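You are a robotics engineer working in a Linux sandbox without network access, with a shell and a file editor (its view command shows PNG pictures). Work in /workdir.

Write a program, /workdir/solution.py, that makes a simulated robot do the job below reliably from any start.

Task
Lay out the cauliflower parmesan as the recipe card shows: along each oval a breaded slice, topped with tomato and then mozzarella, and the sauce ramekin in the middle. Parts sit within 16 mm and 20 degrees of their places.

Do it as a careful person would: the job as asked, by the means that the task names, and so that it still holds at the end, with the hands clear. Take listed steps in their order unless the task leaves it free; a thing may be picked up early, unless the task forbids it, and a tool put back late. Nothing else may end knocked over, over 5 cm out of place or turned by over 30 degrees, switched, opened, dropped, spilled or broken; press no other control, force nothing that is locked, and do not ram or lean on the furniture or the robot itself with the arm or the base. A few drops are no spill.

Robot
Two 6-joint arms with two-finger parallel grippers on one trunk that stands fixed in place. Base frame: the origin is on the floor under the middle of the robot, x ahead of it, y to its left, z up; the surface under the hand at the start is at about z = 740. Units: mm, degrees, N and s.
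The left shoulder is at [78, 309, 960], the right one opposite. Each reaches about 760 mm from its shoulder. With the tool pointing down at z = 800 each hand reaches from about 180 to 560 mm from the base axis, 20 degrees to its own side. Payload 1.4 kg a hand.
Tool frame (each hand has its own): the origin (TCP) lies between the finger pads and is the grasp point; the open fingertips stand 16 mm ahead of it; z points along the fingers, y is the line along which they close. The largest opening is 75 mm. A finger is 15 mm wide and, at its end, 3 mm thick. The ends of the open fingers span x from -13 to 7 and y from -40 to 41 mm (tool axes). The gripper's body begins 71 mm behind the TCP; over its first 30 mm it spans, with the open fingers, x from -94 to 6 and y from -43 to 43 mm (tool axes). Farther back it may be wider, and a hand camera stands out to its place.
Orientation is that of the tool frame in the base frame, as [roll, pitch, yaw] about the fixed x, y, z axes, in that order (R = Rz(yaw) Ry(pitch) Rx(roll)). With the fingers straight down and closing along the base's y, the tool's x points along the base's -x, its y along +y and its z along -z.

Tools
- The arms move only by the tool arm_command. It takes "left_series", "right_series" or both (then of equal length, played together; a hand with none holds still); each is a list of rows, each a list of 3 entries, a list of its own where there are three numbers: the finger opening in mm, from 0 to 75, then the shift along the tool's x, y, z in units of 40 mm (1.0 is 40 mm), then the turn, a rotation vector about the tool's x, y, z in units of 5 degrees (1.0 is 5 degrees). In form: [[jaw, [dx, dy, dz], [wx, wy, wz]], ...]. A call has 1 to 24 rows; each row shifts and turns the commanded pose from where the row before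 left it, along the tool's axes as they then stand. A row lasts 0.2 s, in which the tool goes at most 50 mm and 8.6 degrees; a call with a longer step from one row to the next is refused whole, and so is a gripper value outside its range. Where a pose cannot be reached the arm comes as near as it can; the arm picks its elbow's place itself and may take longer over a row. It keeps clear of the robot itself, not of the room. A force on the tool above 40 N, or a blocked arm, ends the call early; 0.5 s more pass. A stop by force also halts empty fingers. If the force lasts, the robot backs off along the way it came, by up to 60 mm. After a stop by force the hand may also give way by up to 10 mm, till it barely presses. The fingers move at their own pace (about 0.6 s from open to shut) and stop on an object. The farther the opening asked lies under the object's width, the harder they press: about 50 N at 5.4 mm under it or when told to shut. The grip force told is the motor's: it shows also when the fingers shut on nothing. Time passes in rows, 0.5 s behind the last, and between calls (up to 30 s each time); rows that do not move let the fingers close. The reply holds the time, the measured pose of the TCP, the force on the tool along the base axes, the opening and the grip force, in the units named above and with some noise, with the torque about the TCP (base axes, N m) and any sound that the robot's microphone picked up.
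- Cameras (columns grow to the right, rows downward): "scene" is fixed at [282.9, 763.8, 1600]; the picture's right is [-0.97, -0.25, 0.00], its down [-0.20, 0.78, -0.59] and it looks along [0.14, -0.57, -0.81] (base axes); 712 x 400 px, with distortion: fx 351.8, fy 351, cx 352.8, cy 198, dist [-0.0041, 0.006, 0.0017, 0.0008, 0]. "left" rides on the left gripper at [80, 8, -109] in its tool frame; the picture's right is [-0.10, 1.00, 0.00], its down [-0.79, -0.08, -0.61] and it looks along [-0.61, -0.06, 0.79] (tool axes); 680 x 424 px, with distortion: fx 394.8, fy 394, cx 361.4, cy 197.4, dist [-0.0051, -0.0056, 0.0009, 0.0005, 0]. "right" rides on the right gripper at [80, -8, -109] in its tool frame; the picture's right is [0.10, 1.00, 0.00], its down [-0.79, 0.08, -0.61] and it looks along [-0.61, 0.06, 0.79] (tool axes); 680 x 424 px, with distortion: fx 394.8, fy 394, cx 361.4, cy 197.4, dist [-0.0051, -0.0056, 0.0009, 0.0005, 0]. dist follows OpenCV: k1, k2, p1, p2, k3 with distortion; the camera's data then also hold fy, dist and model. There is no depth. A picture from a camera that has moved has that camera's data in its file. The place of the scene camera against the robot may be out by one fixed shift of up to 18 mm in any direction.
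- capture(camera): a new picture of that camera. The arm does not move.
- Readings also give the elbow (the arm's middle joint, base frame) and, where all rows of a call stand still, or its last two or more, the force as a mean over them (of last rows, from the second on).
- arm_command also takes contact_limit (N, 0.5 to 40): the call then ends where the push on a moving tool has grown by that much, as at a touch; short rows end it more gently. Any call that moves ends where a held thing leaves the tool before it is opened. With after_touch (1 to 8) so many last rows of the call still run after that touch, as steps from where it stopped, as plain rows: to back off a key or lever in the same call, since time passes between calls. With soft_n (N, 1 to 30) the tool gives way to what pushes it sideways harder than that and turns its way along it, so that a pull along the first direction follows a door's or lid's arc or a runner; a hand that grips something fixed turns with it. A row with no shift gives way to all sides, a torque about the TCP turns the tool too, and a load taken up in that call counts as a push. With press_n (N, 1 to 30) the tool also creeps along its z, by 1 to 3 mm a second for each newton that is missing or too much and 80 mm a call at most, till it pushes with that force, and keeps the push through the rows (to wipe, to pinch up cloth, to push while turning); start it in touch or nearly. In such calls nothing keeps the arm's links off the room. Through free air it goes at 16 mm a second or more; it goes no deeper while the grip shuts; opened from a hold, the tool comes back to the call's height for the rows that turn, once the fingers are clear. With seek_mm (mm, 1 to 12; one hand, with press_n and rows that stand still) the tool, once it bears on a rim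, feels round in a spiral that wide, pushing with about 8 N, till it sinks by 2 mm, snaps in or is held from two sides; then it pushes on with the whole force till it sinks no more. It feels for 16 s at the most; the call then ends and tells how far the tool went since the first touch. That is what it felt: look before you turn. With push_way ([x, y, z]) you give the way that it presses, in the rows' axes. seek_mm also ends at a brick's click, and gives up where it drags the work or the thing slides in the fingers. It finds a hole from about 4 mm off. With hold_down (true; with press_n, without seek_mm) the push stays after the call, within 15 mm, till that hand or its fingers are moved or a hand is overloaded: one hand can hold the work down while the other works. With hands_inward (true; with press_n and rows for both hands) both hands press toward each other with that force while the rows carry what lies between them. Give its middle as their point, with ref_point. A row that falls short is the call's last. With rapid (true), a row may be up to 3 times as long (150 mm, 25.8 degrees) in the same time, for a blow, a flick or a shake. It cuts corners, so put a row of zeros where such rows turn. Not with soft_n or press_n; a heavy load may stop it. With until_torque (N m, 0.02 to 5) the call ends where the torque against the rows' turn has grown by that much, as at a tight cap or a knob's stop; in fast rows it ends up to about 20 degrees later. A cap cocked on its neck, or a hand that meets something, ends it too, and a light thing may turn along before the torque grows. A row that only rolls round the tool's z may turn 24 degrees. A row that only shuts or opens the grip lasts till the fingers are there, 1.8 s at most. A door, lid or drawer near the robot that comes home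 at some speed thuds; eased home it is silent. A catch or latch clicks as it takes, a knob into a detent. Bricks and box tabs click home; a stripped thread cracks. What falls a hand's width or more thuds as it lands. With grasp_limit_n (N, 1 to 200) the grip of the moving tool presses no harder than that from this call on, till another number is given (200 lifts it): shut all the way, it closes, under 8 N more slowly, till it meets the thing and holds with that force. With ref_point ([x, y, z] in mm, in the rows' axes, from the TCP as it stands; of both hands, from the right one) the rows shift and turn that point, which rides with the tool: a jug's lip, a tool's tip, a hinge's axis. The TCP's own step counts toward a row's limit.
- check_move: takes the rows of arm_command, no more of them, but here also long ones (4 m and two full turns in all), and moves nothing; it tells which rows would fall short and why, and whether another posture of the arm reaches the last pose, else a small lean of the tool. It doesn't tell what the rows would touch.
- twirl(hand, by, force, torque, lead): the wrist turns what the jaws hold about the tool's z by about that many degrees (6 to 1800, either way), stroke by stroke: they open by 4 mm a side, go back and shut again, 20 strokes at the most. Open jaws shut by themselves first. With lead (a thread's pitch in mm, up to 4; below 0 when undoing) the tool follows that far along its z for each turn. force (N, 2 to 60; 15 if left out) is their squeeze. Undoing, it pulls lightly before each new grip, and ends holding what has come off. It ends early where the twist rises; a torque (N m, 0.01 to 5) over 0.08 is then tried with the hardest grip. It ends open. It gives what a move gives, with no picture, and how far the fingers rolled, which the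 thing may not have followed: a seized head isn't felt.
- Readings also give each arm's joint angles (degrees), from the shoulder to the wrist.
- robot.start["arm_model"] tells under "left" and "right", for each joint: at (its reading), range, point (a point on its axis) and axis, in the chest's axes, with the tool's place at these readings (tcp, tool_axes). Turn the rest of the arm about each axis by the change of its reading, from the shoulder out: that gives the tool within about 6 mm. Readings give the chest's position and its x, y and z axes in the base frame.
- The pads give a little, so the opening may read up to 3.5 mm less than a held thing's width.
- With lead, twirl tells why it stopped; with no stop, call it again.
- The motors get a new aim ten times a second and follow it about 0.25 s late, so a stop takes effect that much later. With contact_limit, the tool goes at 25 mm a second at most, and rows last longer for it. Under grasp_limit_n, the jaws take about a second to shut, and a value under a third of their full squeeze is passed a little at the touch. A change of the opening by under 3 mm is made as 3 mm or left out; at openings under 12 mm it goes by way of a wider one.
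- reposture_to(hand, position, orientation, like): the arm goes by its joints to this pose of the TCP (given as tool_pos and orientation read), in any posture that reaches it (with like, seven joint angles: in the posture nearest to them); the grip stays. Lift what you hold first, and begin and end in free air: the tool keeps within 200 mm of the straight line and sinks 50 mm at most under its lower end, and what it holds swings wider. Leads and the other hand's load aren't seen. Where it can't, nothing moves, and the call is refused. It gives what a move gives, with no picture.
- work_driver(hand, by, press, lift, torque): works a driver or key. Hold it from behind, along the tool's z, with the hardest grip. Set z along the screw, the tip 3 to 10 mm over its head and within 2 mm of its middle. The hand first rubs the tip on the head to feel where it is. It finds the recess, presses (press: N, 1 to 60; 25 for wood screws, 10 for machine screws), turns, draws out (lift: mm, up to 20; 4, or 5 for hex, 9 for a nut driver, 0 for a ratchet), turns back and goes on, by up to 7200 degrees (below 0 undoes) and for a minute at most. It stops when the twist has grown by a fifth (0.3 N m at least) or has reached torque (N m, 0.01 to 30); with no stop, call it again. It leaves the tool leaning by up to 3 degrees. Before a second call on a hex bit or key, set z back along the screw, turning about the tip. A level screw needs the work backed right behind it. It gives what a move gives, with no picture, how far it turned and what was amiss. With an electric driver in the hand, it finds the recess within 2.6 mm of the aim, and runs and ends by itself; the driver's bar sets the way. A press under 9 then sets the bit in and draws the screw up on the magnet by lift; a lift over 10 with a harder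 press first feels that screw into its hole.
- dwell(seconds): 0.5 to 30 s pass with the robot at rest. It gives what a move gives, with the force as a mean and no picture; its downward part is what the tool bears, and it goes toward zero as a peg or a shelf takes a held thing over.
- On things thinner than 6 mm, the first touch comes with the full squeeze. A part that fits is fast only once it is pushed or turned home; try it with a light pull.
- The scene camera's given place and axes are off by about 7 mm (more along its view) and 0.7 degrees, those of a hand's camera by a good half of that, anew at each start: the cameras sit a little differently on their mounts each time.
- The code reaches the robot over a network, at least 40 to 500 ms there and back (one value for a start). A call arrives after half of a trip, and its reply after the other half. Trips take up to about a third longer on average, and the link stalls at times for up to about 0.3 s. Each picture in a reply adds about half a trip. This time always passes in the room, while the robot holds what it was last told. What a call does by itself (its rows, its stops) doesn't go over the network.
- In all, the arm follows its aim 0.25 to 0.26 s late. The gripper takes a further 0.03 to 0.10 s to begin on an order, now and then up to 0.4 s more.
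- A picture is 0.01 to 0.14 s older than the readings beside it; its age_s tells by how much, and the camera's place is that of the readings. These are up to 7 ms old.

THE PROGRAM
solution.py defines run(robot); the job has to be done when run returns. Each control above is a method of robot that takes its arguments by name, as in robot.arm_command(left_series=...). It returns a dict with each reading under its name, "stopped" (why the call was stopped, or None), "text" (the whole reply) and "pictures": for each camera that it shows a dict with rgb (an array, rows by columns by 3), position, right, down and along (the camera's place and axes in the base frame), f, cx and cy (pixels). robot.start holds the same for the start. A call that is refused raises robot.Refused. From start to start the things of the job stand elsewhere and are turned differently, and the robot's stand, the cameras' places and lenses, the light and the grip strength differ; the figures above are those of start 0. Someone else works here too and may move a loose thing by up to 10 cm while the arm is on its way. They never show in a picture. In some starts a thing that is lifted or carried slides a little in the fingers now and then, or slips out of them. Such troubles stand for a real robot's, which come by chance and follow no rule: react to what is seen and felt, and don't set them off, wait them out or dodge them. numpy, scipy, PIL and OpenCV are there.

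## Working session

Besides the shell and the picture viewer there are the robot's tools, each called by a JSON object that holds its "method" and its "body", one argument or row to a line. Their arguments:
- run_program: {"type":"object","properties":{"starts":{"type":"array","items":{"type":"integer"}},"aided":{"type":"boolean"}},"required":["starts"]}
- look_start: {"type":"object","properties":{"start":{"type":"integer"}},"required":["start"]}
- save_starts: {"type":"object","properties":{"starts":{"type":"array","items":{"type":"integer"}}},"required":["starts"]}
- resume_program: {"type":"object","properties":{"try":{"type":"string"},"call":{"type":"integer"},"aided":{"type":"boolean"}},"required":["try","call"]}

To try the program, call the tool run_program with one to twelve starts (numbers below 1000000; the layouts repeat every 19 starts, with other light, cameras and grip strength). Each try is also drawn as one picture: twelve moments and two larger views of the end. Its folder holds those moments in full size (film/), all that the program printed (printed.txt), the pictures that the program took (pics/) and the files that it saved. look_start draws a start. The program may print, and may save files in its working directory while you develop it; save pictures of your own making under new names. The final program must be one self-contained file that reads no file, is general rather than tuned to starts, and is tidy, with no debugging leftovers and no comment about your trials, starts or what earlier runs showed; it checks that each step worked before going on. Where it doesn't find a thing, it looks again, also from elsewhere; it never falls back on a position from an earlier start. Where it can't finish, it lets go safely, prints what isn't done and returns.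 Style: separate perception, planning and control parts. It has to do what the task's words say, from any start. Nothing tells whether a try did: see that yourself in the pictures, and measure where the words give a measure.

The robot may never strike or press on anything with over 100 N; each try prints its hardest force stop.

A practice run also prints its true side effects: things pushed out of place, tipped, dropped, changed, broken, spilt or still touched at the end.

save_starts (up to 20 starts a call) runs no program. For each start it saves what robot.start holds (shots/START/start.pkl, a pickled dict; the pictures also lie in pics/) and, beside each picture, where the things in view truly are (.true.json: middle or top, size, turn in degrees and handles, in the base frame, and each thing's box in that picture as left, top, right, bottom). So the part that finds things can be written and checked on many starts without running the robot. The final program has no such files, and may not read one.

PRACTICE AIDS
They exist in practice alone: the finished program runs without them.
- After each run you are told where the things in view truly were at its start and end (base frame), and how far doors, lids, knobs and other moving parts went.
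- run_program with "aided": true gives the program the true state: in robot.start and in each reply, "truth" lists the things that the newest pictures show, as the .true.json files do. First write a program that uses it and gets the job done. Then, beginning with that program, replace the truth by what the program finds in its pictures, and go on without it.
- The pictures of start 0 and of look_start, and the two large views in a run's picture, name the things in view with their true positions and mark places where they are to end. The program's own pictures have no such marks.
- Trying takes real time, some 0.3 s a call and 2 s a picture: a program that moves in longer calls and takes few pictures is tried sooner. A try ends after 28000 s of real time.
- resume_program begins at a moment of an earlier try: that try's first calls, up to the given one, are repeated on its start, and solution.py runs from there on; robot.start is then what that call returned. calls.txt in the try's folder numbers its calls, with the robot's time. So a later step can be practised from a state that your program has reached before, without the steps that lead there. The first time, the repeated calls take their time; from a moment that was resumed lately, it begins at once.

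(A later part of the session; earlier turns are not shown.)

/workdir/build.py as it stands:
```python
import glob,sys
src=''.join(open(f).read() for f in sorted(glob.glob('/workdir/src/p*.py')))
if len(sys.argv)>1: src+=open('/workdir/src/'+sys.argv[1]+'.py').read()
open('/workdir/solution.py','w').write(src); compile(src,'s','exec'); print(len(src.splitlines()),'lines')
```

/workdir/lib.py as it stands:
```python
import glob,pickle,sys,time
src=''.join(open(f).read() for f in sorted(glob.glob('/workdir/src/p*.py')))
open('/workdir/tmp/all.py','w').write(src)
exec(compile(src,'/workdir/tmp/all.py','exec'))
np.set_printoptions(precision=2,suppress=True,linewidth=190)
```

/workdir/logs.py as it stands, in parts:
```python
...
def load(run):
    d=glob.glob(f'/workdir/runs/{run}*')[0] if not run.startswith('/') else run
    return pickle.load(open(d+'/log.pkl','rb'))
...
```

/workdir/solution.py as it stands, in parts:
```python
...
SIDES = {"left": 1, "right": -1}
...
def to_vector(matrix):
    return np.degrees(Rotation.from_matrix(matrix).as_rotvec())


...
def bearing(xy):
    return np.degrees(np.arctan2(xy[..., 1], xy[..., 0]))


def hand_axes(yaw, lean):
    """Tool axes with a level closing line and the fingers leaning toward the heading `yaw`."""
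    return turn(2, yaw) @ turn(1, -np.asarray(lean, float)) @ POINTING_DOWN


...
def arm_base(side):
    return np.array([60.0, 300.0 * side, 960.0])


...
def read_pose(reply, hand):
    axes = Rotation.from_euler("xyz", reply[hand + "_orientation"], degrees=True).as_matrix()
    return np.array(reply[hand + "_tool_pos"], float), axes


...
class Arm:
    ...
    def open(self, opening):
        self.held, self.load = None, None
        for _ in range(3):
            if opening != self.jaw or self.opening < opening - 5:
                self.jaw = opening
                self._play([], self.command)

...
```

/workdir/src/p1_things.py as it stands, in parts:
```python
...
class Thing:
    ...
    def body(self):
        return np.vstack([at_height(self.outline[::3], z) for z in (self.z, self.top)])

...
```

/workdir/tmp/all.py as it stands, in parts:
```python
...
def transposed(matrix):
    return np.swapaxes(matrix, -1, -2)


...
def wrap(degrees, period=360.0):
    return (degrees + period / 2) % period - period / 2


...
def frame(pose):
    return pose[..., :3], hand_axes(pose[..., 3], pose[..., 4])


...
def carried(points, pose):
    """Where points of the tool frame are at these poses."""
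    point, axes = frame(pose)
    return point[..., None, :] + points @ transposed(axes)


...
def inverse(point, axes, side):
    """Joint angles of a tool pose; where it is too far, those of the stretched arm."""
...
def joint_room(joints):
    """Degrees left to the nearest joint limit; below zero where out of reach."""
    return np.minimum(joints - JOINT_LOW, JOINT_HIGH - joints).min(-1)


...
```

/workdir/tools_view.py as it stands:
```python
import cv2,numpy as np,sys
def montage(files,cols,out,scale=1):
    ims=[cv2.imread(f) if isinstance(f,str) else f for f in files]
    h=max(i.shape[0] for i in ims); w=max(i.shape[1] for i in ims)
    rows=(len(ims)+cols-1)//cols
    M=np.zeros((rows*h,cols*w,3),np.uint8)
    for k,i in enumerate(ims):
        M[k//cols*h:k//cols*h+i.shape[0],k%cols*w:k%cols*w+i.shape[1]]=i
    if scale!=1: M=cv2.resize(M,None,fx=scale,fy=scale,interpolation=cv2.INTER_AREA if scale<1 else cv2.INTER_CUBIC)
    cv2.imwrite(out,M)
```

{"method": "run_program", "body": {
  "starts": [19,20,21,25,26,27,28,29],
  "aided": true
}}

```text
start 19: the program ran to its end; ended at 1161 s after 526 calls; force stops 0; side effects: none; picture: runs/016_start19/film.png
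truly, at the start (base frame, mm): lined baking sheet middle [495.0, 171.0, 747.0], turned -19.0 degrees; breaded cauliflower slice middle [416.0, 562.0, 753.0], turned -83.0 degrees; tomato slice middle [404.0, -169.0, 749.0], turned -94.0 degrees; vegan mozzarella slice middle [409.0, -96.0, 749.0], turned -94.0 degrees; breaded cauliflower slice middle [423.0, 444.0, 753.0], turned 90.0 degrees; tomato slice middle [509.0, -102.0, 749.0], turned -44.0 degrees; vegan mozzarella slice middle [399.0, -241.0, 749.0], turned -94.0 degrees; breaded cauliflower slice middle [516.0, 568.0, 753.0], turned 97.0 degrees; tomato slice middle [499.0, -248.0, 749.0], turned 6.0 degrees; vegan mozzarella slice middle [504.0, -175.0, 749.0], turned -94.0 degrees; breaded cauliflower slice middle [523.0, 450.0, 753.0], turned -90.0 degrees; tomato slice middle [604.0, -181.0, 749.0], turned 56.0 degrees; vegan mozzarella slice middle [599.0, -254.0, 749.0], turned -94.0 degrees; sauce ramekin middle [628.0, 455.0, 762.0], turned -87.0 degrees; topping tray middle [504.0, -175.0, 747.0], turned -94.0 degrees; cauliflower tray middle [525.0, 509.0, 747.0], turned -87.0 degrees
truly, at the end (base frame, mm): lined baking sheet middle [495.0, 171.0, 747.0], turned -19.0 degrees; breaded cauliflower slice middle [559.0, 94.0, 753.0], turned -21.0 degrees; tomato slice middle [422.0, 250.0, 767.0], turned -54.0 degrees; vegan mozzarella slice middle [424.0, 248.0, 778.0], turned -54.0 degrees; breaded cauliflower slice middle [395.0, 152.0, 753.0], turned -22.0 degrees; tomato slice middle [594.0, 189.0, 767.0], turned -4.0 degrees; vegan mozzarella slice middle [600.0, 189.0, 778.0], turned -43.0 degrees; breaded cauliflower slice middle [595.0, 187.0, 753.0], turned -21.0 degrees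; tomato slice middle [398.0, 154.0, 767.0], turned 6.0 degrees; vegan mozzarella slice middle [400.0, 158.0, 778.0], turned -65.0 degrees; breaded cauliflower slice middle [430.0, 246.0, 753.0], turned -20.0 degrees; tomato slice middle [565.0, 96.0, 767.0], turned 96.0 degrees; vegan mozzarella slice middle [569.0, 100.0, 778.0], turned 6.0 degrees; sauce ramekin middle [497.0, 170.0, 762.0], turned -137.0 degrees; cauliflower tray middle [525.0, 509.0, 747.0], turned -87.0 degrees; topping tray middle [504.0, -175.0, 747.0], turned -94.0 degrees
All parts are in place.
calls 526 time 1161.1 cpu 30

start 20: the program ran to its end; ended at 2767 s after 1376 calls; force stops 0; side effects: none; picture: runs/016_start20/film.png
truly, at the start (base frame, mm): lined baking sheet middle [330.0, 150.0, 747.0], turned -6.0 degrees; breaded cauliflower slice middle [288.0, 478.0, 753.0], turned -86.0 degrees; tomato slice middle [247.0, -163.0, 749.0], turned -88.0 degrees; vegan mozzarella slice middle [245.0, -90.0, 749.0], turned -88.0 degrees; breaded cauliflower slice middle [288.0, 360.0, 753.0], turned 87.0 degrees; tomato slice middle [345.0, -87.0, 749.0], turned -38.0 degrees; vegan mozzarella slice middle [250.0, -236.0, 749.0], turned -88.0 degrees; breaded cauliflower slice middle [388.0, 477.0, 753.0], turned 94.0 degrees; tomato slice middle [350.0, -233.0, 749.0], turned 12.0 degrees; vegan mozzarella slice middle [347.0, -160.0, 749.0], turned -88.0 degrees; breaded cauliflower slice middle [387.0, 359.0, 753.0], turned -93.0 degrees; tomato slice middle [447.0, -157.0, 749.0], turned 62.0 degrees; vegan mozzarella slice middle [449.0, -230.0, 749.0], turned -88.0 degrees; sauce ramekin middle [493.0, 358.0, 762.0], turned -90.0 degrees; topping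 tray middle [347.0, -160.0, 747.0], turned -88.0 degrees; recipe card middle [673.0, -102.0, 873.0], turned -87.0 degrees
truly, at the end (base frame, mm): lined baking sheet middle [330.0, 150.0, 747.0], turned -6.0 degrees; breaded cauliflower slice middle [245.0, 208.0, 753.0], turned -6.0 degrees; tomato slice middle [247.0, -163.0, 749.0], turned -88.0 degrees; vegan mozzarella slice middle [245.0, -90.0, 749.0], turned -88.0 degrees; breaded cauliflower slice middle [237.0, 108.0, 753.0], turned -8.0 degrees; tomato slice middle [419.0, 192.0, 767.0], turned 7.0 degrees; vegan mozzarella slice middle [250.0, -236.0, 749.0], turned -88.0 degrees; breaded cauliflower slice middle [422.0, 189.0, 753.0], turned -9.0 degrees; tomato slice middle [238.0, 111.0, 767.0], turned 26.0 degrees; vegan mozzarella slice middle [347.0, -160.0, 749.0], turned -88.0 degrees; breaded cauliflower slice middle [416.0, 90.0, 753.0], turned -8.0 degrees; tomato slice middle [414.0, 92.0, 767.0], turned 86.0 degrees; vegan mozzarella slice middle [450.0, -230.0, 749.0], turned -88.0 degrees; sauce ramekin middle [493.0, 358.0, 762.0], turned -90.0 degrees; cauliflower tray middle [393.0, 418.0, 747.0], turned -90.0 degrees; unbreaded cauliflower slice middle [493.0, 470.0, 752.0], turned -82.0 degrees
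 viewpoint: the left hand cannot reach its goal.
Trying another viewpoint: the left hand cannot reach its goal.
Trying another viewpoint: the left hand cannot reach its goal.
Looking again: a tomato slice is not where it was.
Trying another viewpoint: the left hand cannot reach its goal.
Trying another viewpoint: the left hand cannot reach its goal.
Trying another viewpoint: the left hand cannot reach its goal.
Trying another viewpoint: the left hand cannot reach its goal.
Trying another viewpoint: the left hand cannot reach its goal.
Trying another viewpoint: the left hand cannot reach its goal.
Looking again: a tomato slice is not where it was.
Trying another viewpoint: the left hand cannot reach its goal.
Trying another viewpoint: the left hand cannot reach its goal.
Trying another viewpoint: the left hand cannot reach its goal.
Trying another viewpoint: the left hand cannot reach its goal.
Trying another viewpoint: the left hand cannot reach its goal.
Trying another viewpoint: the left hand cannot reach its goal.
Looking again: a tomato slice is not where it was.
Trying another viewpoint: the left hand cannot reach its goal.
Trying another viewpoint: the left hand cannot reach its goal.
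Trying another viewpoint: the left hand cannot reach its goal.
Trying another viewpoint: the left hand cannot reach its goal.
Trying another viewpoint: the left hand cannot reach its goal.
Trying another viewpoint: the left hand cannot reach its goal.
Looking again: a tomato slice is not where it was.
Trying another viewpoint: the left hand cannot reach its goal.
Trying another viewpoint: the left hand cannot reach its goal.
Trying another viewpoint: the left hand cannot reach its goal.
Trying another viewpoint: the left hand cannot reach its goal.
Trying another viewpoint: the left hand cannot reach its goal.
Trying another viewpoint: the left hand cannot reach its goal.
Looking again: a tomato slice is not where it was.
Trying another viewpoint: the left hand cannot reach its goal.
Trying another viewpoint: the left hand cannot reach its goal.
Trying another viewpoint: the left hand cannot reach its goal.
Trying another viewpoint: the left hand cannot reach its goal.
Trying another viewpoint: the left hand cannot reach its goal.
Trying another viewpoint: the left hand cannot reach its goal.
Looking again: a tomato slice is not where it was.
Stopping: too many tries.
Not in place: 1 x tomato slice, 4 x mozzarella slice, 1 x sauce ramekin.
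calls 1376 time 2766.6 cpu 43

start 21: the program ran to its end; ended at 754 s after 349 calls; force stops 0; side effects: parm slice2 is still touched; parm tomato2 is still touched; picture: runs/016_start21/film.png
truly, at the start (base frame, mm): lined baking sheet middle [491.0, 279.0, 747.0], turned -107.0 degrees; breaded cauliflower slice middle [426.0, 670.0, 753.0], turned -88.0 degrees; tomato slice middle [393.0, -90.0, 749.0], turned -86.0 degrees; breaded cauliflower slice middle [423.0, 552.0, 753.0], turned 85.0 degrees; vegan mozzarella slice middle [398.0, -163.0, 749.0], turned -86.0 degrees; breaded cauliflower slice middle [526.0, 667.0, 753.0], turned 92.0 degrees; tomato slice middle [498.0, -155.0, 749.0], turned 14.0 degrees; vegan mozzarella slice middle [492.0, -83.0, 749.0], turned -86.0 degrees; breaded cauliflower slice middle [523.0, 550.0, 753.0], turned -95.0 degrees; tomato slice middle [592.0, -75.0, 749.0], turned 64.0 degrees; vegan mozzarella slice middle [598.0, -148.0, 749.0], turned -86.0 degrees; sauce ramekin middle [628.0, 545.0, 762.0], turned -92.0 degrees; cauliflower tray middle [530.0, 608.0, 747.0], turned -92.0 degrees; unbreaded cauliflower slice middle [631.0, 657.0, 752.0], turned -84.0 degrees
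truly, at the end (base frame, mm): lined baking sheet middle [491.0, 279.0, 747.0], turned -107.0 degrees; breaded cauliflower slice middle [465.0, 376.0, 753.0], turned -111.0 degrees; tomato slice middle [463.0, 376.0, 767.0], turned -23.0 degrees; breaded cauliflower slice middle [420.0, 209.0, 753.0], turned -109.0 degrees; tomato slice middle [560.0, 348.0, 767.0], turned 18.0 degrees; vegan mozzarella slice middle [400.0, -161.0, 749.0], turned -86.0 degrees; breaded cauliflower slice middle [516.0, 183.0, 753.0], turned -107.0 degrees; tomato slice middle [503.0, 183.0, 767.0], turned 49.0 degrees; breaded cauliflower slice middle [565.0, 348.0, 753.0], turned -108.0 degrees; tomato slice middle [422.0, 214.0, 767.0], turned 98.0 degrees; vegan mozzarella slice middle [599.0, -147.0, 749.0], turned -86.0 degrees; sauce ramekin middle [628.0, 546.0, 762.0], turned -92.0 degrees; topping tray middle [494.0, -81.0, 747.0], turned -86.0 degrees; recipe card middle [813.0, -63.0, 873.0], turned -89.0 degrees; cauliflower tray middle [530.0, 608.0, 747.0], turned -92.0 degrees
Traceback (most recent call last):
  File "solution.py", line 1858, in run
  File "solution.py", line 1755, in run
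  File "solution.py", line 1673, in work
  File "solution.py", line 1842, in _carry
  File "solution.py", line 1693, in carry_out
  File "solution.py", line 1714, in pick
  File "solution.py", line 1792, in new
  File "solution.py", line 1820, in <lambda>
IndexError: tuple index out of range
calls 349 time 753.4 cpu 27

start 25: the program ran to its end; ended at 1330 s after 597 calls; force stops 0; side effects: none; picture: runs/016_start25/film.png
truly, at the start (base frame, mm): lined baking sheet middle [489.0, 193.0, 747.0], turned -165.0 degrees; breaded cauliflower slice middle [395.0, 592.0, 753.0], turned -86.0 degrees; tomato slice middle [393.0, -100.0, 749.0], turned -94.0 degrees; vegan mozzarella slice middle [398.0, -27.0, 749.0], turned -94.0 degrees; breaded cauliflower slice middle [396.0, 474.0, 753.0], turned 87.0 degrees; tomato slice middle [498.0, -34.0, 749.0], turned -44.0 degrees; vegan mozzarella slice middle [388.0, -173.0, 749.0], turned -94.0 degrees; breaded cauliflower slice middle [495.0, 593.0, 753.0], turned 94.0 degrees; tomato slice middle [488.0, -180.0, 749.0], turned 6.0 degrees; vegan mozzarella slice middle [493.0, -107.0, 749.0], turned -94.0 degrees; breaded cauliflower slice middle [496.0, 475.0, 753.0], turned -93.0 degrees; tomato slice middle [593.0, -114.0, 749.0], turned 56.0 degrees; vegan mozzarella slice middle [588.0, -187.0, 749.0], turned -94.0 degrees; sauce ramekin middle [601.0, 475.0, 762.0], turned -90.0 degrees; cauliflower tray middle [500.0, 534.0, 747.0], turned -90.0 degrees; topping tray middle [493.0, -107.0, 747.0], turned -94.0 degrees
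truly, at the end (base frame, mm): lined baking sheet middle [489.0, 193.0, 747.0], turned -165.0 degrees; breaded cauliflower slice middle [587.0, 167.0, 753.0], turned 12.0 degrees; tomato slice middle [559.0, 263.0, 767.0], turned -51.0 degrees; vegan mozzarella slice middle [392.0, 219.0, 778.0], turned -61.0 degrees; breaded cauliflower slice middle [394.0, 218.0, 753.0], turned 13.0 degrees; tomato slice middle [585.0, 166.0, 767.0], turned -11.0 degrees; vegan mozzarella slice middle [586.0, 167.0, 778.0], turned -47.0 degrees; breaded cauliflower slice middle [564.0, 261.0, 753.0], turned 13.0 degrees; tomato slice middle [418.0, 125.0, 767.0], turned 9.0 degrees; vegan mozzarella slice middle [564.0, 261.0, 778.0], turned -59.0 degrees; breaded cauliflower slice middle [420.0, 120.0, 753.0], turned 15.0 degrees; tomato slice middle [395.0, 218.0, 767.0], turned 72.0 degrees; vegan mozzarella slice middle [421.0, 129.0, 778.0], turned 20.0 degrees; sauce ramekin middle [487.0, 193.0, 762.0], turned -130.0 degrees; cauliflower tray middle [500.0, 534.0, 747.0], turned -90.0 degrees
Looking again: a mozzarella slice slipped out.
Trying another viewpoint: the left hand cannot reach its goal.
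Looking again: the fingers do not get down beside a mozzarella slice.
Trying another viewpoint: the left hand cannot reach its goal.
All parts are in place.
calls 597 time 1329.6 cpu 33

start 26: the program ran to its end; ended at 1367 s after 617 calls; force stops 0; side effects: none; picture: runs/016_start26/film.png
truly, at the start (base frame, mm): lined baking sheet middle [500.0, 233.0, 747.0], turned -1.0 degrees; breaded cauliflower slice middle [380.0, 647.0, 753.0], turned -84.0 degrees; tomato slice middle [389.0, -91.0, 749.0], turned -88.0 degrees; vegan mozzarella slice middle [386.0, -18.0, 749.0], turned -88.0 degrees; breaded cauliflower slice middle [385.0, 529.0, 753.0], turned 89.0 degrees; tomato slice middle [486.0, -14.0, 749.0], turned -38.0 degrees; vegan mozzarella slice middle [392.0, -164.0, 749.0], turned -88.0 degrees; breaded cauliflower slice middle [481.0, 651.0, 753.0], turned 96.0 degrees; tomato slice middle [491.0, -160.0, 749.0], turned 12.0 degrees; vegan mozzarella slice middle [489.0, -87.0, 749.0], turned -88.0 degrees; breaded cauliflower slice middle [485.0, 533.0, 753.0], turned -91.0 degrees; tomato slice middle [589.0, -83.0, 749.0], turned 62.0 degrees; vegan mozzarella slice middle [591.0, -156.0, 749.0], turned -88.0 degrees; sauce ramekin middle [590.0, 536.0, 762.0], turned -88.0 degrees; topping tray middle [489.0, -87.0, 747.0], turned -88.0 degrees; cauliflower tray middle [488.0, 592.0, 747.0], turned -88.0 degrees
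truly, at the end (base frame, mm): lined baking sheet middle [500.0, 233.0, 747.0], turned -1.0 degrees; breaded cauliflower slice middle [414.0, 283.0, 753.0], turned -1.0 degrees; tomato slice middle [413.0, 286.0, 767.0], turned -38.0 degrees; vegan mozzarella slice middle [413.0, 285.0, 778.0], turned -48.0 degrees; breaded cauliflower slice middle [416.0, 183.0, 753.0], turned -3.0 degrees; tomato slice middle [585.0, 281.0, 767.0], turned 12.0 degrees; vegan mozzarella slice middle [578.0, 183.0, 778.0], turned -47.0 degrees; breaded cauliflower slice middle [593.0, 279.0, 753.0], turned -2.0 degrees; tomato slice middle [579.0, 183.0, 767.0], turned 53.0 degrees; vegan mozzarella slice middle [584.0, 281.0, 778.0], turned -49.0 degrees; breaded cauliflower slice middle [584.0, 179.0, 753.0], turned -3.0 degrees; tomato slice middle [415.0, 192.0, 767.0], turned 92.0 degrees; vegan mozzarella slice middle [414.0, 189.0, 778.0], turned 11.0 degrees; sauce ramekin middle [499.0, 234.0, 762.0], turned -128.0 degrees; cauliflower tray middle [488.0, 592.0, 747.0], turned -88.0 degrees; unbreaded cauliflower slice middle [585.0, 648.0, 752.0], turned -80.0 degrees
Looking again: the fingers do not get down beside a mozzarella slice.
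Looking again: the fingers do not get down beside a mozzarella slice.
All parts are in place.
calls 617 time 1366.6 cpu 31

start 27: the program ran to its end; ended at 1044 s after 476 calls; force stops 0; side effects: none; picture: runs/016_start27/film.png
truly, at the start (base frame, mm): lined baking sheet middle [490.0, 264.0, 747.0], turned -91.0 degrees; breaded cauliflower slice middle [376.0, 619.0, 753.0], turned -87.0 degrees; tomato slice middle [396.0, -42.0, 749.0], turned -93.0 degrees; vegan mozzarella slice middle [399.0, 31.0, 749.0], turned -93.0 degrees; breaded cauliflower slice middle [375.0, 501.0, 753.0], turned 86.0 degrees; tomato slice middle [499.0, 26.0, 749.0], turned -43.0 degrees; vegan mozzarella slice middle [392.0, -115.0, 749.0], turned -93.0 degrees; breaded cauliflower slice middle [476.0, 618.0, 753.0], turned 93.0 degrees; tomato slice middle [492.0, -120.0, 749.0], turned 7.0 degrees; vegan mozzarella slice middle [495.0, -47.0, 749.0], turned -93.0 degrees; breaded cauliflower slice middle [475.0, 500.0, 753.0], turned -94.0 degrees; tomato slice middle [595.0, -52.0, 749.0], turned 57.0 degrees; vegan mozzarella slice middle [592.0, -125.0, 749.0], turned -93.0 degrees; sauce ramekin middle [580.0, 498.0, 762.0], turned -91.0 degrees; topping tray middle [495.0, -47.0, 747.0], turned -93.0 degrees; cauliflower tray middle [480.0, 559.0, 747.0], turned -91.0 degrees
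truly, at the end (base frame, mm): lined baking sheet middle [490.0, 264.0, 747.0], turned -91.0 degrees; breaded cauliflower slice middle [440.0, 355.0, 753.0], turned -93.0 degrees; tomato slice middle [442.0, 353.0, 767.0], turned -35.0 degrees; vegan mozzarella slice middle [441.0, 354.0, 778.0], turned -35.0 degrees; breaded cauliflower slice middle [437.0, 176.0, 753.0], turned -94.0 degrees; tomato slice middle [539.0, 351.0, 767.0], turned 15.0 degrees; vegan mozzarella slice middle [536.0, 176.0, 778.0], turned -45.0 degrees; breaded cauliflower slice middle [541.0, 348.0, 753.0], turned -92.0 degrees; tomato slice middle [533.0, 177.0, 767.0], turned 54.0 degrees; vegan mozzarella slice middle [539.0, 351.0, 778.0], turned -45.0 degrees; breaded cauliflower slice middle [537.0, 176.0, 753.0], turned -94.0 degrees; tomato slice middle [442.0, 182.0, 767.0], turned 84.0 degrees; vegan mozzarella slice middle [440.0, 180.0, 778.0], turned -75.0 degrees; sauce ramekin middle [491.0, 265.0, 762.0], turned -121.0 degrees; cauliflower tray middle [480.0, 559.0, 747.0], turned -91.0 degrees
Looking again: a breaded slice does not lie between the fingers.
All parts are in place.
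calls 476 time 1043.9 cpu 30

start 28: the program ran to its end; ended at 2531 s after 1176 calls; force stops 0; side effects: none; picture: runs/016_start28/film.png
truly, at the start (base frame, mm): lined baking sheet middle [453.0, 140.0, 747.0], turned -7.0 degrees; breaded cauliflower slice middle [346.0, 533.0, 753.0], turned -92.0 degrees; tomato slice middle [337.0, -153.0, 749.0], turned -89.0 degrees; vegan mozzarella slice middle [336.0, -80.0, 749.0], turned -89.0 degrees; breaded cauliflower slice middle [333.0, 416.0, 753.0], turned 81.0 degrees; tomato slice middle [436.0, -78.0, 749.0], turned -39.0 degrees; vegan mozzarella slice middle [338.0, -226.0, 749.0], turned -89.0 degrees; breaded cauliflower slice middle [445.0, 522.0, 753.0], turned 88.0 degrees; tomato slice middle [438.0, -224.0, 749.0], turned 11.0 degrees; vegan mozzarella slice middle [437.0, -151.0, 749.0], turned -89.0 degrees; breaded cauliflower slice middle [432.0, 405.0, 753.0], turned -99.0 degrees; tomato slice middle [537.0, -149.0, 749.0], turned 61.0 degrees; vegan mozzarella slice middle [538.0, -222.0, 749.0], turned -89.0 degrees; sauce ramekin middle [536.0, 392.0, 762.0], turned -96.0 degrees; cauliflower tray middle [443.0, 463.0, 747.0], turned -96.0 degrees; topping tray middle [437.0, -151.0, 747.0], turned -89.0 degrees
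truly, at the end (base frame, mm): lined baking sheet middle [453.0, 140.0, 747.0], turned -7.0 degrees; breaded cauliflower slice middle [540.0, 79.0, 753.0], turned -10.0 degrees; tomato slice middle [337.0, -153.0, 749.0], turned -89.0 degrees; vegan mozzarella slice middle [336.0, -80.0, 749.0], turned -89.0 degrees; breaded cauliflower slice middle [376.0, 201.0, 753.0], turned -8.0 degrees; tomato slice middle [543.0, 180.0, 767.0], turned -7.0 degrees; vegan mozzarella slice middle [338.0, -226.0, 749.0], turned -89.0 degrees; breaded cauliflower slice middle [544.0, 179.0, 753.0], turned -8.0 degrees; tomato slice middle [361.0, 103.0, 767.0], turned 2.0 degrees; vegan mozzarella slice middle [437.0, -151.0, 749.0], turned -89.0 degrees; breaded cauliflower slice middle [359.0, 99.0, 753.0], turned -7.0 degrees; tomato slice middle [537.0, -149.0, 749.0], turned 61.0 degrees; vegan mozzarella slice middle [538.0, -222.0, 749.0], turned -89.0 degrees; sauce ramekin middle [536.0, 392.0, 762.0], turned -96.0 degrees; cauliflower tray middle [443.0, 463.0, 747.0], turned -96.0 degrees; topping tray middle [437.0, -151.0, 747.0], turned -89.0 degrees
its goal.
Trying another viewpoint: the left hand cannot reach its goal.
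Trying another viewpoint: the left hand cannot reach its goal.
Trying another viewpoint: the left hand cannot reach its goal.
Looking again: a tomato slice is not where it was.
Trying another viewpoint: the left hand cannot reach its goal.
Trying another viewpoint: the left hand cannot reach its goal.
Trying another viewpoint: the left hand cannot reach its goal.
Trying another viewpoint: the left hand cannot reach its goal.
Looking again: a tomato slice is not where it was.
Trying another viewpoint: the left hand cannot reach its goal.
Trying another viewpoint: the left hand cannot reach its goal.
Trying another viewpoint: the left hand cannot reach its goal.
Trying another viewpoint: the left hand cannot reach its goal.
Looking again: a tomato slice is not where it was.
Trying another viewpoint: the left hand cannot reach its goal.
Trying another viewpoint: the left hand cannot reach its goal.
Trying another viewpoint: the left hand cannot reach its goal.
Trying another viewpoint: the left hand cannot reach its goal.
Looking again: a tomato slice is not where it was.
Trying another viewpoint: the left hand cannot reach its goal.
Trying another viewpoint: the left hand cannot reach its goal.
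Trying another viewpoint: the left hand cannot reach its goal.
Trying another viewpoint: the left hand cannot reach its goal.
Looking again: a tomato slice is not where it was.
Trying another viewpoint: the left hand cannot reach its goal.
Trying another viewpoint: the left hand cannot reach its goal.
Trying another viewpoint: the left hand cannot reach its goal.
Trying another viewpoint: the left hand cannot reach its goal.
Looking again: a tomato slice is not where it was.
Trying another viewpoint: the left hand cannot reach its goal.
Trying another viewpoint: the left hand cannot reach its goal.
Trying another viewpoint: the left hand cannot reach its goal.
Trying another viewpoint: the left hand cannot reach its goal.
Looking again: a tomato slice is not where it was.
Trying another viewpoint: the left hand cannot reach its goal.
Trying another viewpoint: the left hand cannot reach its goal.
Trying another viewpoint: the left hand cannot reach its goal.
Trying another viewpoint: the left hand cannot reach its goal.
Looking again: a tomato slice is not where it was.
Stopping: too many tries.
Not in place: 2 x tomato slice, 4 x mozzarella slice, 1 x sauce ramekin.
calls 1176 time 2530.6 cpu 48

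start 29: the program ran to its end; ended at 2583 s after 1204 calls; force stops 0; side effects: none; picture: runs/016_start29/film.png
truly, at the start (base frame, mm): lined baking sheet middle [338.0, 144.0, 747.0], turned -96.0 degrees; breaded cauliflower slice middle [274.0, 521.0, 753.0], turned -89.0 degrees; tomato slice middle [247.0, -191.0, 749.0], turned -94.0 degrees; vegan mozzarella slice middle [252.0, -118.0, 749.0], turned -94.0 degrees; breaded cauliflower slice middle [269.0, 404.0, 753.0], turned 84.0 degrees; tomato slice middle [352.0, -124.0, 749.0], turned -44.0 degrees; vegan mozzarella slice middle [243.0, -264.0, 749.0], turned -94.0 degrees; breaded cauliflower slice middle [374.0, 517.0, 753.0], turned 91.0 degrees; tomato slice middle [343.0, -270.0, 749.0], turned 6.0 degrees; vegan mozzarella slice middle [347.0, -197.0, 749.0], turned -94.0 degrees; breaded cauliflower slice middle [369.0, 399.0, 753.0], turned -96.0 degrees; tomato slice middle [447.0, -203.0, 749.0], turned 56.0 degrees; vegan mozzarella slice middle [443.0, -276.0, 749.0], turned -94.0 degrees; sauce ramekin middle [474.0, 393.0, 762.0], turned -93.0 degrees; topping tray middle [347.0, -197.0, 747.0], turned -94.0 degrees; cauliflower tray middle [377.0, 458.0, 747.0], turned -93.0 degrees
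truly, at the end (base frame, mm): lined baking sheet middle [338.0, 144.0, 747.0], turned -96.0 degrees; breaded cauliflower slice middle [295.0, 231.0, 753.0], turned -99.0 degrees; tomato slice middle [293.0, 238.0, 767.0], turned -42.0 degrees; vegan mozzarella slice middle [252.0, -118.0, 749.0], turned -94.0 degrees; breaded cauliflower slice middle [279.0, 62.0, 753.0], turned -95.0 degrees; tomato slice middle [393.0, 230.0, 767.0], turned -1.0 degrees; vegan mozzarella slice middle [279.0, 64.0, 778.0], turned -81.0 degrees; breaded cauliflower slice middle [396.0, 225.0, 753.0], turned -95.0 degrees; tomato slice middle [280.0, 64.0, 767.0], turned 20.0 degrees; vegan mozzarella slice middle [348.0, -197.0, 749.0], turned -94.0 degrees; breaded cauliflower slice middle [377.0, 52.0, 753.0], turned -98.0 degrees; tomato slice middle [381.0, 54.0, 767.0], turned 48.0 degrees; vegan mozzarella slice middle [382.0, 56.0, 778.0], turned -80.0 degrees; sauce ramekin middle [474.0, 393.0, 762.0], turned -93.0 degrees; cauliflower tray middle [377.0, 458.0, 747.0], turned -93.0 degrees; topping tray middle [348.0, -197.0, 747.0], turned -94.0 degrees
oint: the left hand cannot reach its goal.
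Trying another viewpoint: the left hand cannot reach its goal.
Trying another viewpoint: the left hand cannot reach its goal.
Looking again: a mozzarella slice is not where it was.
Trying another viewpoint: the left hand cannot reach its goal.
Trying another viewpoint: the left hand cannot reach its goal.
Trying another viewpoint: the left hand cannot reach its goal.
Trying another viewpoint: the left hand cannot reach its goal.
Trying another viewpoint: the left hand cannot reach its goal.
Trying another viewpoint: the left hand cannot reach its goal.
Looking again: a mozzarella slice is not where it was.
Trying another viewpoint: the left hand cannot reach its goal.
Trying another viewpoint: the left hand cannot reach its goal.
Trying another viewpoint: the left hand cannot reach its goal.
Trying another viewpoint: the left hand cannot reach its goal.
Trying another viewpoint: the left hand cannot reach its goal.
Trying another viewpoint: the left hand cannot reach its goal.
Looking again: a mozzarella slice is not where it was.
Trying another viewpoint: the left hand cannot reach its goal.
Trying another viewpoint: the left hand cannot reach its goal.
Trying another viewpoint: the left hand cannot reach its goal.
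Trying another viewpoint: the left hand cannot reach its goal.
Trying another viewpoint: the left hand cannot reach its goal.
Trying another viewpoint: the left hand cannot reach its goal.
Looking again: a mozzarella slice is not where it was.
Trying another viewpoint: the left hand cannot reach its goal.
Trying another viewpoint: the left hand cannot reach its goal.
Trying another viewpoint: the left hand cannot reach its goal.
Trying another viewpoint: the left hand cannot reach its goal.
Trying another viewpoint: the left hand cannot reach its goal.
Trying another viewpoint: the left hand cannot reach its goal.
Looking again: a mozzarella slice is not where it was.
Trying another viewpoint: the left hand cannot reach its goal.
Trying another viewpoint: the left hand cannot reach its goal.
Trying another viewpoint: the left hand cannot reach its goal.
Trying another viewpoint: the left hand cannot reach its goal.
Trying another viewpoint: the left hand cannot reach its goal.
Trying another viewpoint: the left hand cannot reach its goal.
Looking again: a mozzarella slice is not where it was.
Stopping: too many tries.
Not in place: 2 x mozzarella slice, 1 x sauce ramekin.
calls 1204 time 2583.0 cpu 74
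```

```bash
cd /workdir && for r in 20 25 28 29; do echo == $r; grep -n -m3 -B2 "STOP .*\['" runs/016_start$r/trace.txt | cut -c1-200 | head -7; done; python - <<'E'
from logs import *
for run in ('016_start20','016_start25','016_start28'):
  start,L=load(run); C=[l for l in L if l[0]=='call' and l[2]!='capture']
  i=next(i for i,l in enumerate(C) if any('reach' in k for k in l[4]))
  print({k:v for k,v in C[i][4].items() if 'reach' in k})
  for l in C[i-3:i+5]: print(l[1],l[2],l[4]['left_joint angles'],l[4]['left_tool_pos'],l[4]['right_tool_pos'],l[3].get('position') and np.round(l[3]['position']))
E
```

```text
== 20
== 25
== 28
== 29
{'left hand out of reach, approached as far as the arm can': "row 1 (row 1: the arm would meet the robot's body; short by 4.0 mm and 0.0 degrees)"}
226 arm_command [24.4, -3.7, 0.0, 145.4, 26.9, 91.4, 18.3] [245.7, 204.9, 824.2] [261.0, -467.3, 951.0] None
227 arm_command [24.4, 9.4, 0.0, 145.6, 18.6, 91.3, 18.5] [243.7, 205.3, 780.1] [261.0, -467.3, 950.9] None
228 arm_command [24.1, 13.1, 0.0, 145.7, 15.9, 91.3, 18.5] [243.6, 206.8, 767.2] [261.0, -467.3, 950.9] None
229 arm_command [24.1, 13.1, 0.0, 145.6, 15.9, 91.3, 18.5] [243.7, 206.8, 767.2] [261.0, -467.3, 950.9] None
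230 reposture_to [24.2, 13.0, 0.0, 145.6, 15.9, 91.2, 18.5] [243.4, 206.3, 767.4] [261.0, -467.3, 950.9] [244. 207. 767.]
231 arm_command [24.1, 13.1, 0.0, 145.6, 15.9, 91.2, 18.4] [243.5, 206.5, 767.2] [261.0, -467.2, 950.9] None
232 reposture_to [24.2, 13.1, 0.0, 145.6, 15.9, 91.2, 18.5] [243.2, 206.1, 767.3] [261.0, -467.2, 950.9] [244. 206. 767.]
233 arm_command [24.1, 13.1, 0.0, 145.6, 15.9, 91.2, 18.4] [243.4, 206.4, 767.3] [261.0, -467.2, 950.9] None
{'left hand out of reach, approached as far as the arm can': "row 18 (row 18: the arm would meet the robot's body; short by 8.0 mm and 3.0 degrees)"}
283 arm_command [-68.6, 12.9, 0.0, 97.6, 71.7, 91.1, 2.1] [159.7, 557.8, 949.4] [399.8, 106.9, 870.8] None
285 arm_command [-68.6, 12.9, 0.0, 97.5, 71.7, 91.1, 2.1] [159.6, 557.9, 949.5] [281.9, -395.4, 935.7] None
286 arm_command [-68.6, 12.9, 0.0, 97.5, 71.8, 91.1, 2.1] [159.6, 558.0, 949.5] [265.6, -468.8, 950.1] None
287 arm_command [-15.5, -14.9, 0.0, 134.9, 58.5, 90.2, -2.8] [210.5, 344.7, 903.2] [265.8, -469.2, 950.4] None
288 reposture_to [-15.5, -14.9, 0.0, 134.8, 58.5, 90.4, -2.7] [210.5, 344.9, 903.5] [265.9, -469.3, 950.4] [210. 344. 903.]
289 arm_command [51.8, 63.3, 0.0, 41.4, 65.1, 88.3, -10.7] [377.1, -97.2, 830.4] [266.1, -469.9, 950.9] None
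290 arm_command [51.9, 66.2, 0.0, 36.1, 67.6, 88.0, -10.8] [379.4, -102.1, 829.0] [266.2, -470.0, 950.9] None
292 arm_command [49.2, 60.2, 0.0, 50.5, 54.3, 91.1, 1.9] [400.4, -91.9, 817.2] [266.3, -470.2, 951.0] None
{'left hand out of reach, approached as far as the arm can': "row 15 (row 15: the arm would meet the robot's body; short by 21.0 mm and 8.0 degrees)"}
292 arm_command [-68.7, 12.3, 0.0, 98.1, 71.0, 91.1, 2.4] [159.1, 558.7, 949.9] [284.3, -389.2, 932.8] None
293 arm_command [-68.8, 12.3, 0.0, 98.1, 71.0, 91.1, 2.4] [159.1, 558.7, 949.9] [278.3, -469.5, 949.1] None
294 reposture_to [-68.8, 12.3, 0.0, 98.1, 71.0, 91.1, 2.4] [159.1, 558.7, 949.9] [278.3, -469.6, 949.2] [158. 558. 950.]
295 arm_command [-34.8, -19.0, 0.0, 133.9, 63.8, 90.5, -0.1] [176.4, 383.0, 919.7] [278.4, -470.0, 949.4] None
296 reposture_to [-34.8, -19.0, 0.0, 133.9, 63.7, 90.6, 0.0] [176.6, 383.3, 919.6] [278.7, -470.1, 949.4] [177. 383. 920.]
297 arm_command [-34.3, -19.0, 0.0, 133.9, 63.7, 90.6, -0.1] [177.3, 382.3, 919.4] [278.7, -470.2, 949.4] None
298 reposture_to [-34.4, -19.0, 0.0, 133.9, 63.7, 90.7, -0.1] [177.2, 382.5, 919.5] [278.7, -470.3, 949.5] [177. 382. 920.]
299 arm_command [-34.1, -19.0, 0.0, 134.0, 63.7, 90.7, 0.0] [177.4, 382.1, 919.3] [278.7, -470.5, 949.5] None
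```

```bash
cd /workdir && python build.py >/dev/null && cat >> solution.py <<'E'

def run(robot):
    import pickle
    out=[]
    for hand,side in SIDES.items():
        p0,a0=read_pose(robot.start,hand)
        for y,z,roll,lean in itertools.product((0,100,200,300,400,500,600) if side>0 else (-50,100,200,300),(760,790,830,900,960,1050) if side>0 else (760,830,900),(-100,-50,0,50,100),(0,25)):
            rows=[];p,a=p0,a0;poses=[]
            xs=np.arange(380,149,-11.)
            for k,x in enumerate([380]+list(xs)):
                q=np.array([x,y*side,z if k else 1000.]); yaw=bearing(q-arm_base(side))+roll; b=hand_axes(yaw,lean)
                rows.append([75,(a.T@(q-p)/40).tolist(),(to_vector(a.T@b)/5).tolist()]); p,a=q,b; poses.append(np.r_[q,yaw,lean])
            try: r=robot.check_move(**{hand+'_series':rows})
            except robot.Refused as e: r={'text':str(e)}
            out.append((side,np.array(poses),r['text']))
    pickle.dump(out,open('body.pkl','wb')); print(len(out)); print(out[20][2][:600])
E
```

```text
(no output)
```

{"method": "run_program", "body": {
  "starts": [1],
  "aided": true
}}

```text
start 1: the program ran to its end; ended at 46 s after 540 calls; force stops 0; side effects: none; picture: runs/017_start1/film.png
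truly, at the start (base frame, mm): lined baking sheet middle [330.0, 150.0, 747.0], turned -6.0 degrees; breaded cauliflower slice middle [288.0, 478.0, 753.0], turned -86.0 degrees; tomato slice middle [247.0, -163.0, 749.0], turned -88.0 degrees; vegan mozzarella slice middle [245.0, -90.0, 749.0], turned -88.0 degrees; breaded cauliflower slice middle [288.0, 360.0, 753.0], turned 87.0 degrees; tomato slice middle [345.0, -87.0, 749.0], turned -38.0 degrees; vegan mozzarella slice middle [250.0, -236.0, 749.0], turned -88.0 degrees; breaded cauliflower slice middle [388.0, 477.0, 753.0], turned 94.0 degrees; tomato slice middle [350.0, -233.0, 749.0], turned 12.0 degrees; vegan mozzarella slice middle [347.0, -160.0, 749.0], turned -88.0 degrees; breaded cauliflower slice middle [387.0, 359.0, 753.0], turned -93.0 degrees; tomato slice middle [447.0, -157.0, 749.0], turned 62.0 degrees; vegan mozzarella slice middle [449.0, -230.0, 749.0], turned -88.0 degrees; sauce ramekin middle [493.0, 358.0, 762.0], turned -90.0 degrees; topping tray middle [347.0, -160.0, 747.0], turned -88.0 degrees; cauliflower tray middle [393.0, 418.0, 747.0], turned -90.0 degrees
truly, at the end (base frame, mm): lined baking sheet middle [330.0, 150.0, 747.0], turned -6.0 degrees; breaded cauliflower slice middle [288.0, 478.0, 753.0], turned -86.0 degrees; tomato slice middle [247.0, -163.0, 749.0], turned -88.0 degrees; vegan mozzarella slice middle [245.0, -90.0, 749.0], turned -88.0 degrees; breaded cauliflower slice middle [288.0, 360.0, 753.0], turned 87.0 degrees; tomato slice middle [345.0, -87.0, 749.0], turned -38.0 degrees; vegan mozzarella slice middle [250.0, -236.0, 749.0], turned -88.0 degrees; breaded cauliflower slice middle [388.0, 477.0, 753.0], turned 94.0 degrees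; tomato slice middle [350.0, -233.0, 749.0], turned 12.0 degrees; vegan mozzarella slice middle [347.0, -160.0, 749.0], turned -88.0 degrees; breaded cauliflower slice middle [387.0, 359.0, 753.0], turned -93.0 degrees; tomato slice middle [447.0, -157.0, 749.0], turned 62.0 degrees; vegan mozzarella slice middle [449.0, -230.0, 749.0], turned -88.0 degrees; sauce ramekin middle [493.0, 358.0, 762.0], turned -90.0 degrees; topping tray middle [347.0, -160.0, 747.0], turned -88.0 degrees; cauliflower tray middle [393.0, 418.0, 747.0], turned -90.0 degrees
540
left hand would fall short: row 1, 17, 18, 19, 20, 21, 22 (row 1: joint 4 at its end (1 is at the shoulder); short by 51.0 mm and 16.0 degrees; no clear posture reaches the last pose from here)
```

```bash
cd /workdir && cat > t25.py <<'E'
from lib import *
import re
D=pickle.load(open('runs/017_start1/body.pkl','rb')); P=[]
from collections import Counter
print(Counter(re.sub(r'[\d.]+','#',(re.search(r'\(row \d+: ([^;]*);',t) or [0,t[:40]])[1]) for s,p,t in D))
tab={}
for side,poses,t in D:
    m=re.search(r'row ([\d, ]+) \(',t); short=[int(x)-1 for x in m[1].split(',')] if m else []
    q=inverse(*frame(poses),side); ok=joint_room(q)>0
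    first=next((k for k in range(2,len(poses)) if k in short and ok[k] and k-1 not in short),None)
    for k in range(1,len(poses)):
        if ok[k] and k not in short and (first is None or k<first): P.append((side,poses[k],0))
    if first: P.append((side,poses[first],1))
    roll=round(float(wrap(poses[1,3]-bearing(poses[1,:2]-arm_base(side)[:2]))))
    tab.setdefault((side,roll,poses[0,4]),{})[(poses[1,1],poses[1,2])]=poses[first,0] if first else 0
for k in tab:
    if k[0]>0 and k[1] in(0,100,-50):
        print(k)
        for z in (760,790,830,900,960,1050): print('  z',z,' '.join('%4.0f'%tab[k][(y,z)] for y in (0,100,200,300,400,500,600)))
pickle.dump(P,open('tmp/P.pkl','wb'))
E
python t25.py
```

```text
Counter({'joint # at its end (# is at the shoulder)': 248, "the arm would meet the robot's body": 183, 'every row is in reach': 109})
(1, -50, np.float64(0.0))
  z 760    0  226  215  204  171    0    0
  z 790    0  226  226  204  171    0    0
  z 830    0  215  204  193  171    0    0
  z 900    0    0    0  160    0    0    0
  z 960    0    0    0  160    0    0    0
  z 1050    0    0    0    0    0    0    0
(1, -50, np.float64(25.0))
  z 760  237  226  226  248  237  182    0
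  z 790  226  226  226  248  204  182    0
  z 830  204  204  215  204  182    0    0
  z 900    0    0    0  182    0    0    0
  z 960    0    0    0  160    0    0    0
  z 1050    0    0    0    0    0    0    0
(1, 0, np.float64(0.0))
  z 760  215  215  193  193  182    0    0
  z 790  215  215  193  193  182    0    0
  z 830  204  204  193  215  182    0    0
  z 900    0    0  171  204  171    0    0
  z 960    0    0    0    0    0    0    0
  z 1050    0    0    0    0    0    0    0
(1, 0, np.float64(25.0))
  z 760  226  259  292  303  292  281    0
  z 790  226  259  292  303  292  270    0
  z 830  215  204  215  237  215    0    0
  z 900    0    0  237  259  237    0    0
  z 960    0    0  193  226  182    0    0
  z 1050    0    0    0    0    0    0    0
(1, 100, np.float64(0.0))
  z 760  193  204  215  237  259    0    0
  z 790  193  204  215  237  259    0    0
  z 830  193  193  204  215  226    0    0
  z 900    0    0    0  182    0    0    0
  z 960    0    0    0  171    0    0    0
  z 1050    0    0    0    0    0    0    0
(1, 100, np.float64(25.0))
  z 760  270  259  226  226  237    0    0
  z 790  270  248  226  215  226    0    0
  z 830  204  204  215  204  204    0    0
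  z 900    0    0    0  182    0    0    0
  z 960    0    0    0    0    0    0    0
  z 1050    0    0    0    0    0    0    0
```

```bash
cd /workdir && cat > t26.py <<'E'
from lib import *
from scipy.optimize import minimize, differential_evolution
P=pickle.load(open('tmp/P.pkl','rb'))
side=np.array([p[0] for p in P]); poses=np.array([p[1] for p in P]); hit=np.array([p[2] for p in P])>0
keep=poses[:,0]<345; poses,hit,side=poses[keep],hit[keep],side[keep]
print(len(hit),hit.sum())
pts=np.array([(81,0,-110),(-44,0,-86),(-44,0,-166),(0,0,0)],float)
H=carried(pts,poses); H[...,1]=abs(H[...,1])
def clear(v):
    X,Y,Z0,Z1,R,ZT=v[:6]; r=np.r_[v[6:9],30]
    d=np.stack([H[...,0]-X,H[...,1]-Y,np.maximum(Z0-H[...,2],H[...,2]-Z1)],-1); box=np.linalg.norm(np.maximum(d,0),axis=-1)
    d=np.stack([np.hypot(H[...,0]-60,H[...,1]-300)-R,np.maximum(Z0-H[...,2],H[...,2]-ZT)],-1); cyl=np.linalg.norm(np.maximum(d,0),axis=-1)
    return (np.minimum(box,cyl)-r).min(1)
def loss(v):
    c=clear(v); return 4*np.mean(np.clip(c[hit]+3,0,40))+hit.size/hit.sum()*np.mean(np.clip(3-c[~hit],0,40))
f=differential_evolution(loss,[(40,200),(300,500),(700,940),(880,1000),(20,120),(940,1100),(20,70),(20,80),(20,80)],seed=0,maxiter=80,popsize=12)
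print(f.x.round(),f.fun); c=clear(f.x); print(np.percentile(c[hit],[0,10,50,90,97,100]),np.percentile(c[~hit],[0,1,3,10]))
for i in np.argsort(-c*hit)[:8]: print(poses[i].round(),c[i].round(),inverse(*frame(poses[i]),side[i]).round())
E
python t26.py
```

```text
6869 269
[ 168.  419.  940.  917.   72. 1002.   20.   53.   80.] 24.079123547183595
[-38.04 -26.31  -8.38   9.03  25.17  32.39] [-34.78 -11.26  -1.13  10.09]
[303.   0. 790.  -1.  25.] 32.0 [-55.  30. 113.  22.  20.  51.]
[303. 300. 790.   0.  25.] 32.0 [  0.   1. 154.  -0.  -0.   0.]
[281. 500. 760.  42.  25.] 29.0 [ 42.  18. 144.  -7.  -0.   0.]
[171. 500. 790. -39.  25.] 28.0 [  68.   12.  139.   37.  -24. -109.]
[270. 500. 790.  44.  25.] 28.0 [ 44.  10. 144.   1.  -0.  -0.]
[303. 100. 760.  11.  25.] 26.0 [-44.  23. 133.   8.  20.  52.]
[ 303. -100.  760.  -11.   25.] 26.0 [ 44.  23. 133.   8. -20. -52.]
[292. 200. 790.  27.  25.] 25.0 [-29.   7. 146.  12.  20.  53.]
```

```bash
cd /workdir && cat > t26.py <<'E'
from lib import *
from scipy.optimize import minimize, differential_evolution
P=pickle.load(open('tmp/P.pkl','rb'))
side=np.array([p[0] for p in P]); poses=np.array([p[1] for p in P]); hit=np.array([p[2] for p in P])>0
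keep=(poses[:,0]<325)&(hit|(np.arange(len(hit))%1==0)); poses,hit,side=poses[keep],hit[keep],side[keep]
pt,ax=frame(poses)
def clear(v):
    X,Y,Z0,Z1,R,ZT=v[:6]; r=np.r_[v[6:8],v[6],v[12]]
    pts=np.array([(v[8],0,v[9]),(v[10],0,v[11]),(81,0,-110),(-44,0,-86)]); H=pt[:,None]+pts@transposed(ax); H[...,1]=abs(H[...,1])
    d=np.stack([H[...,0]-X,H[...,1]-Y,np.maximum(Z0-H[...,2],H[...,2]-Z1)],-1); box=np.linalg.norm(np.maximum(d,0),axis=-1)
    d=np.stack([np.hypot(H[...,0]-60,H[...,1]-300)-R,np.maximum(Z0-H[...,2],H[...,2]-ZT)],-1); cyl=np.linalg.norm(np.maximum(d,0),axis=-1)
    return (np.minimum(box,cyl)-r).min(1)
def loss(v):
    c=clear(v); return 4*np.mean(np.clip(c[hit]+3,0,40))+hit.size/hit.sum()*np.mean(np.clip(3-c[~hit],0,40))
f=differential_evolution(loss,[(40,200),(300,500),(700,880),(850,960),(20,120),(900,1100),(15,60),(15,80),(60,220),(-200,-40),(-60,100),(-200,0),(15,80)],seed=0,maxiter=120,popsize=10)
print(f.x.round(),f.fun); c=clear(f.x); print(np.percentile(c[hit],[0,10,50,90,97,100]),np.percentile(c[~hit],[0,1,3,10]))
for i in np.argsort(-c*hit)[:8]: print(poses[i].round(),c[i].round(),inverse(*frame(poses[i]),side[i]).round())
E
time python t26.py; python - <<'E'
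import cv2
im=cv2.imread('/workdir/runs/016_start28/film/11_2531s.png') 
import glob
f=sorted(glob.glob('/workdir/runs/016_start28/film/*'))[-1]; im=cv2.imread(f); print(im.shape)
h,w=im.shape[:2]; cv2.imwrite('/workdir/tmp/a.png',cv2.resize(im[int(h*.2):,int(w*.25):int(w*.85)],None,fx=2.2*712/w,fy=2.2*712/w,interpolation=cv2.INTER_CUBIC))
E
```

```text
[ 166.  429.  844.  852.   57. 1011.   15.   62.   90. -123.  -25.  -57.   72.] 7.344268396635512
[-32.23 -16.1   -5.92  -1.13   1.91   9.45] [-21.2   -5.68   1.94  11.57]
[182. 500. 790.   9.  25.] 9.0 [ 65.   3. 150.  12. -21. -54.]
[171. 500. 790. -39.  25.] 5.0 [  68.   12.  139.   37.  -24. -109.]
[ 259. -100.  760.  -55.   25.] 4.0 [  51.   26.  128.   33.  -24. -107.]
[259. 100. 760.  55.  25.] 4.0 [-51.  26. 128.  33.  24. 107.]
[281. 500. 760.  42.  25.] 4.0 [ 42.  18. 144.  -7.  -0.   0.]
[215. 100. 760. -52.   0.] 3.0 [-52.  27. 128.  25.  -0.  -0.]
[215. 100. 790. -52.   0.] 3.0 [-52.  21. 127.  32.  -0.  -0.]
[237. 400. 760. -21.  25.] 2.0 [ 37.   6. 159.   1. -21. -55.]
(400, 640, 3)
real	0m46.599s
user	0m46.349s
sys	0m7.237s
```

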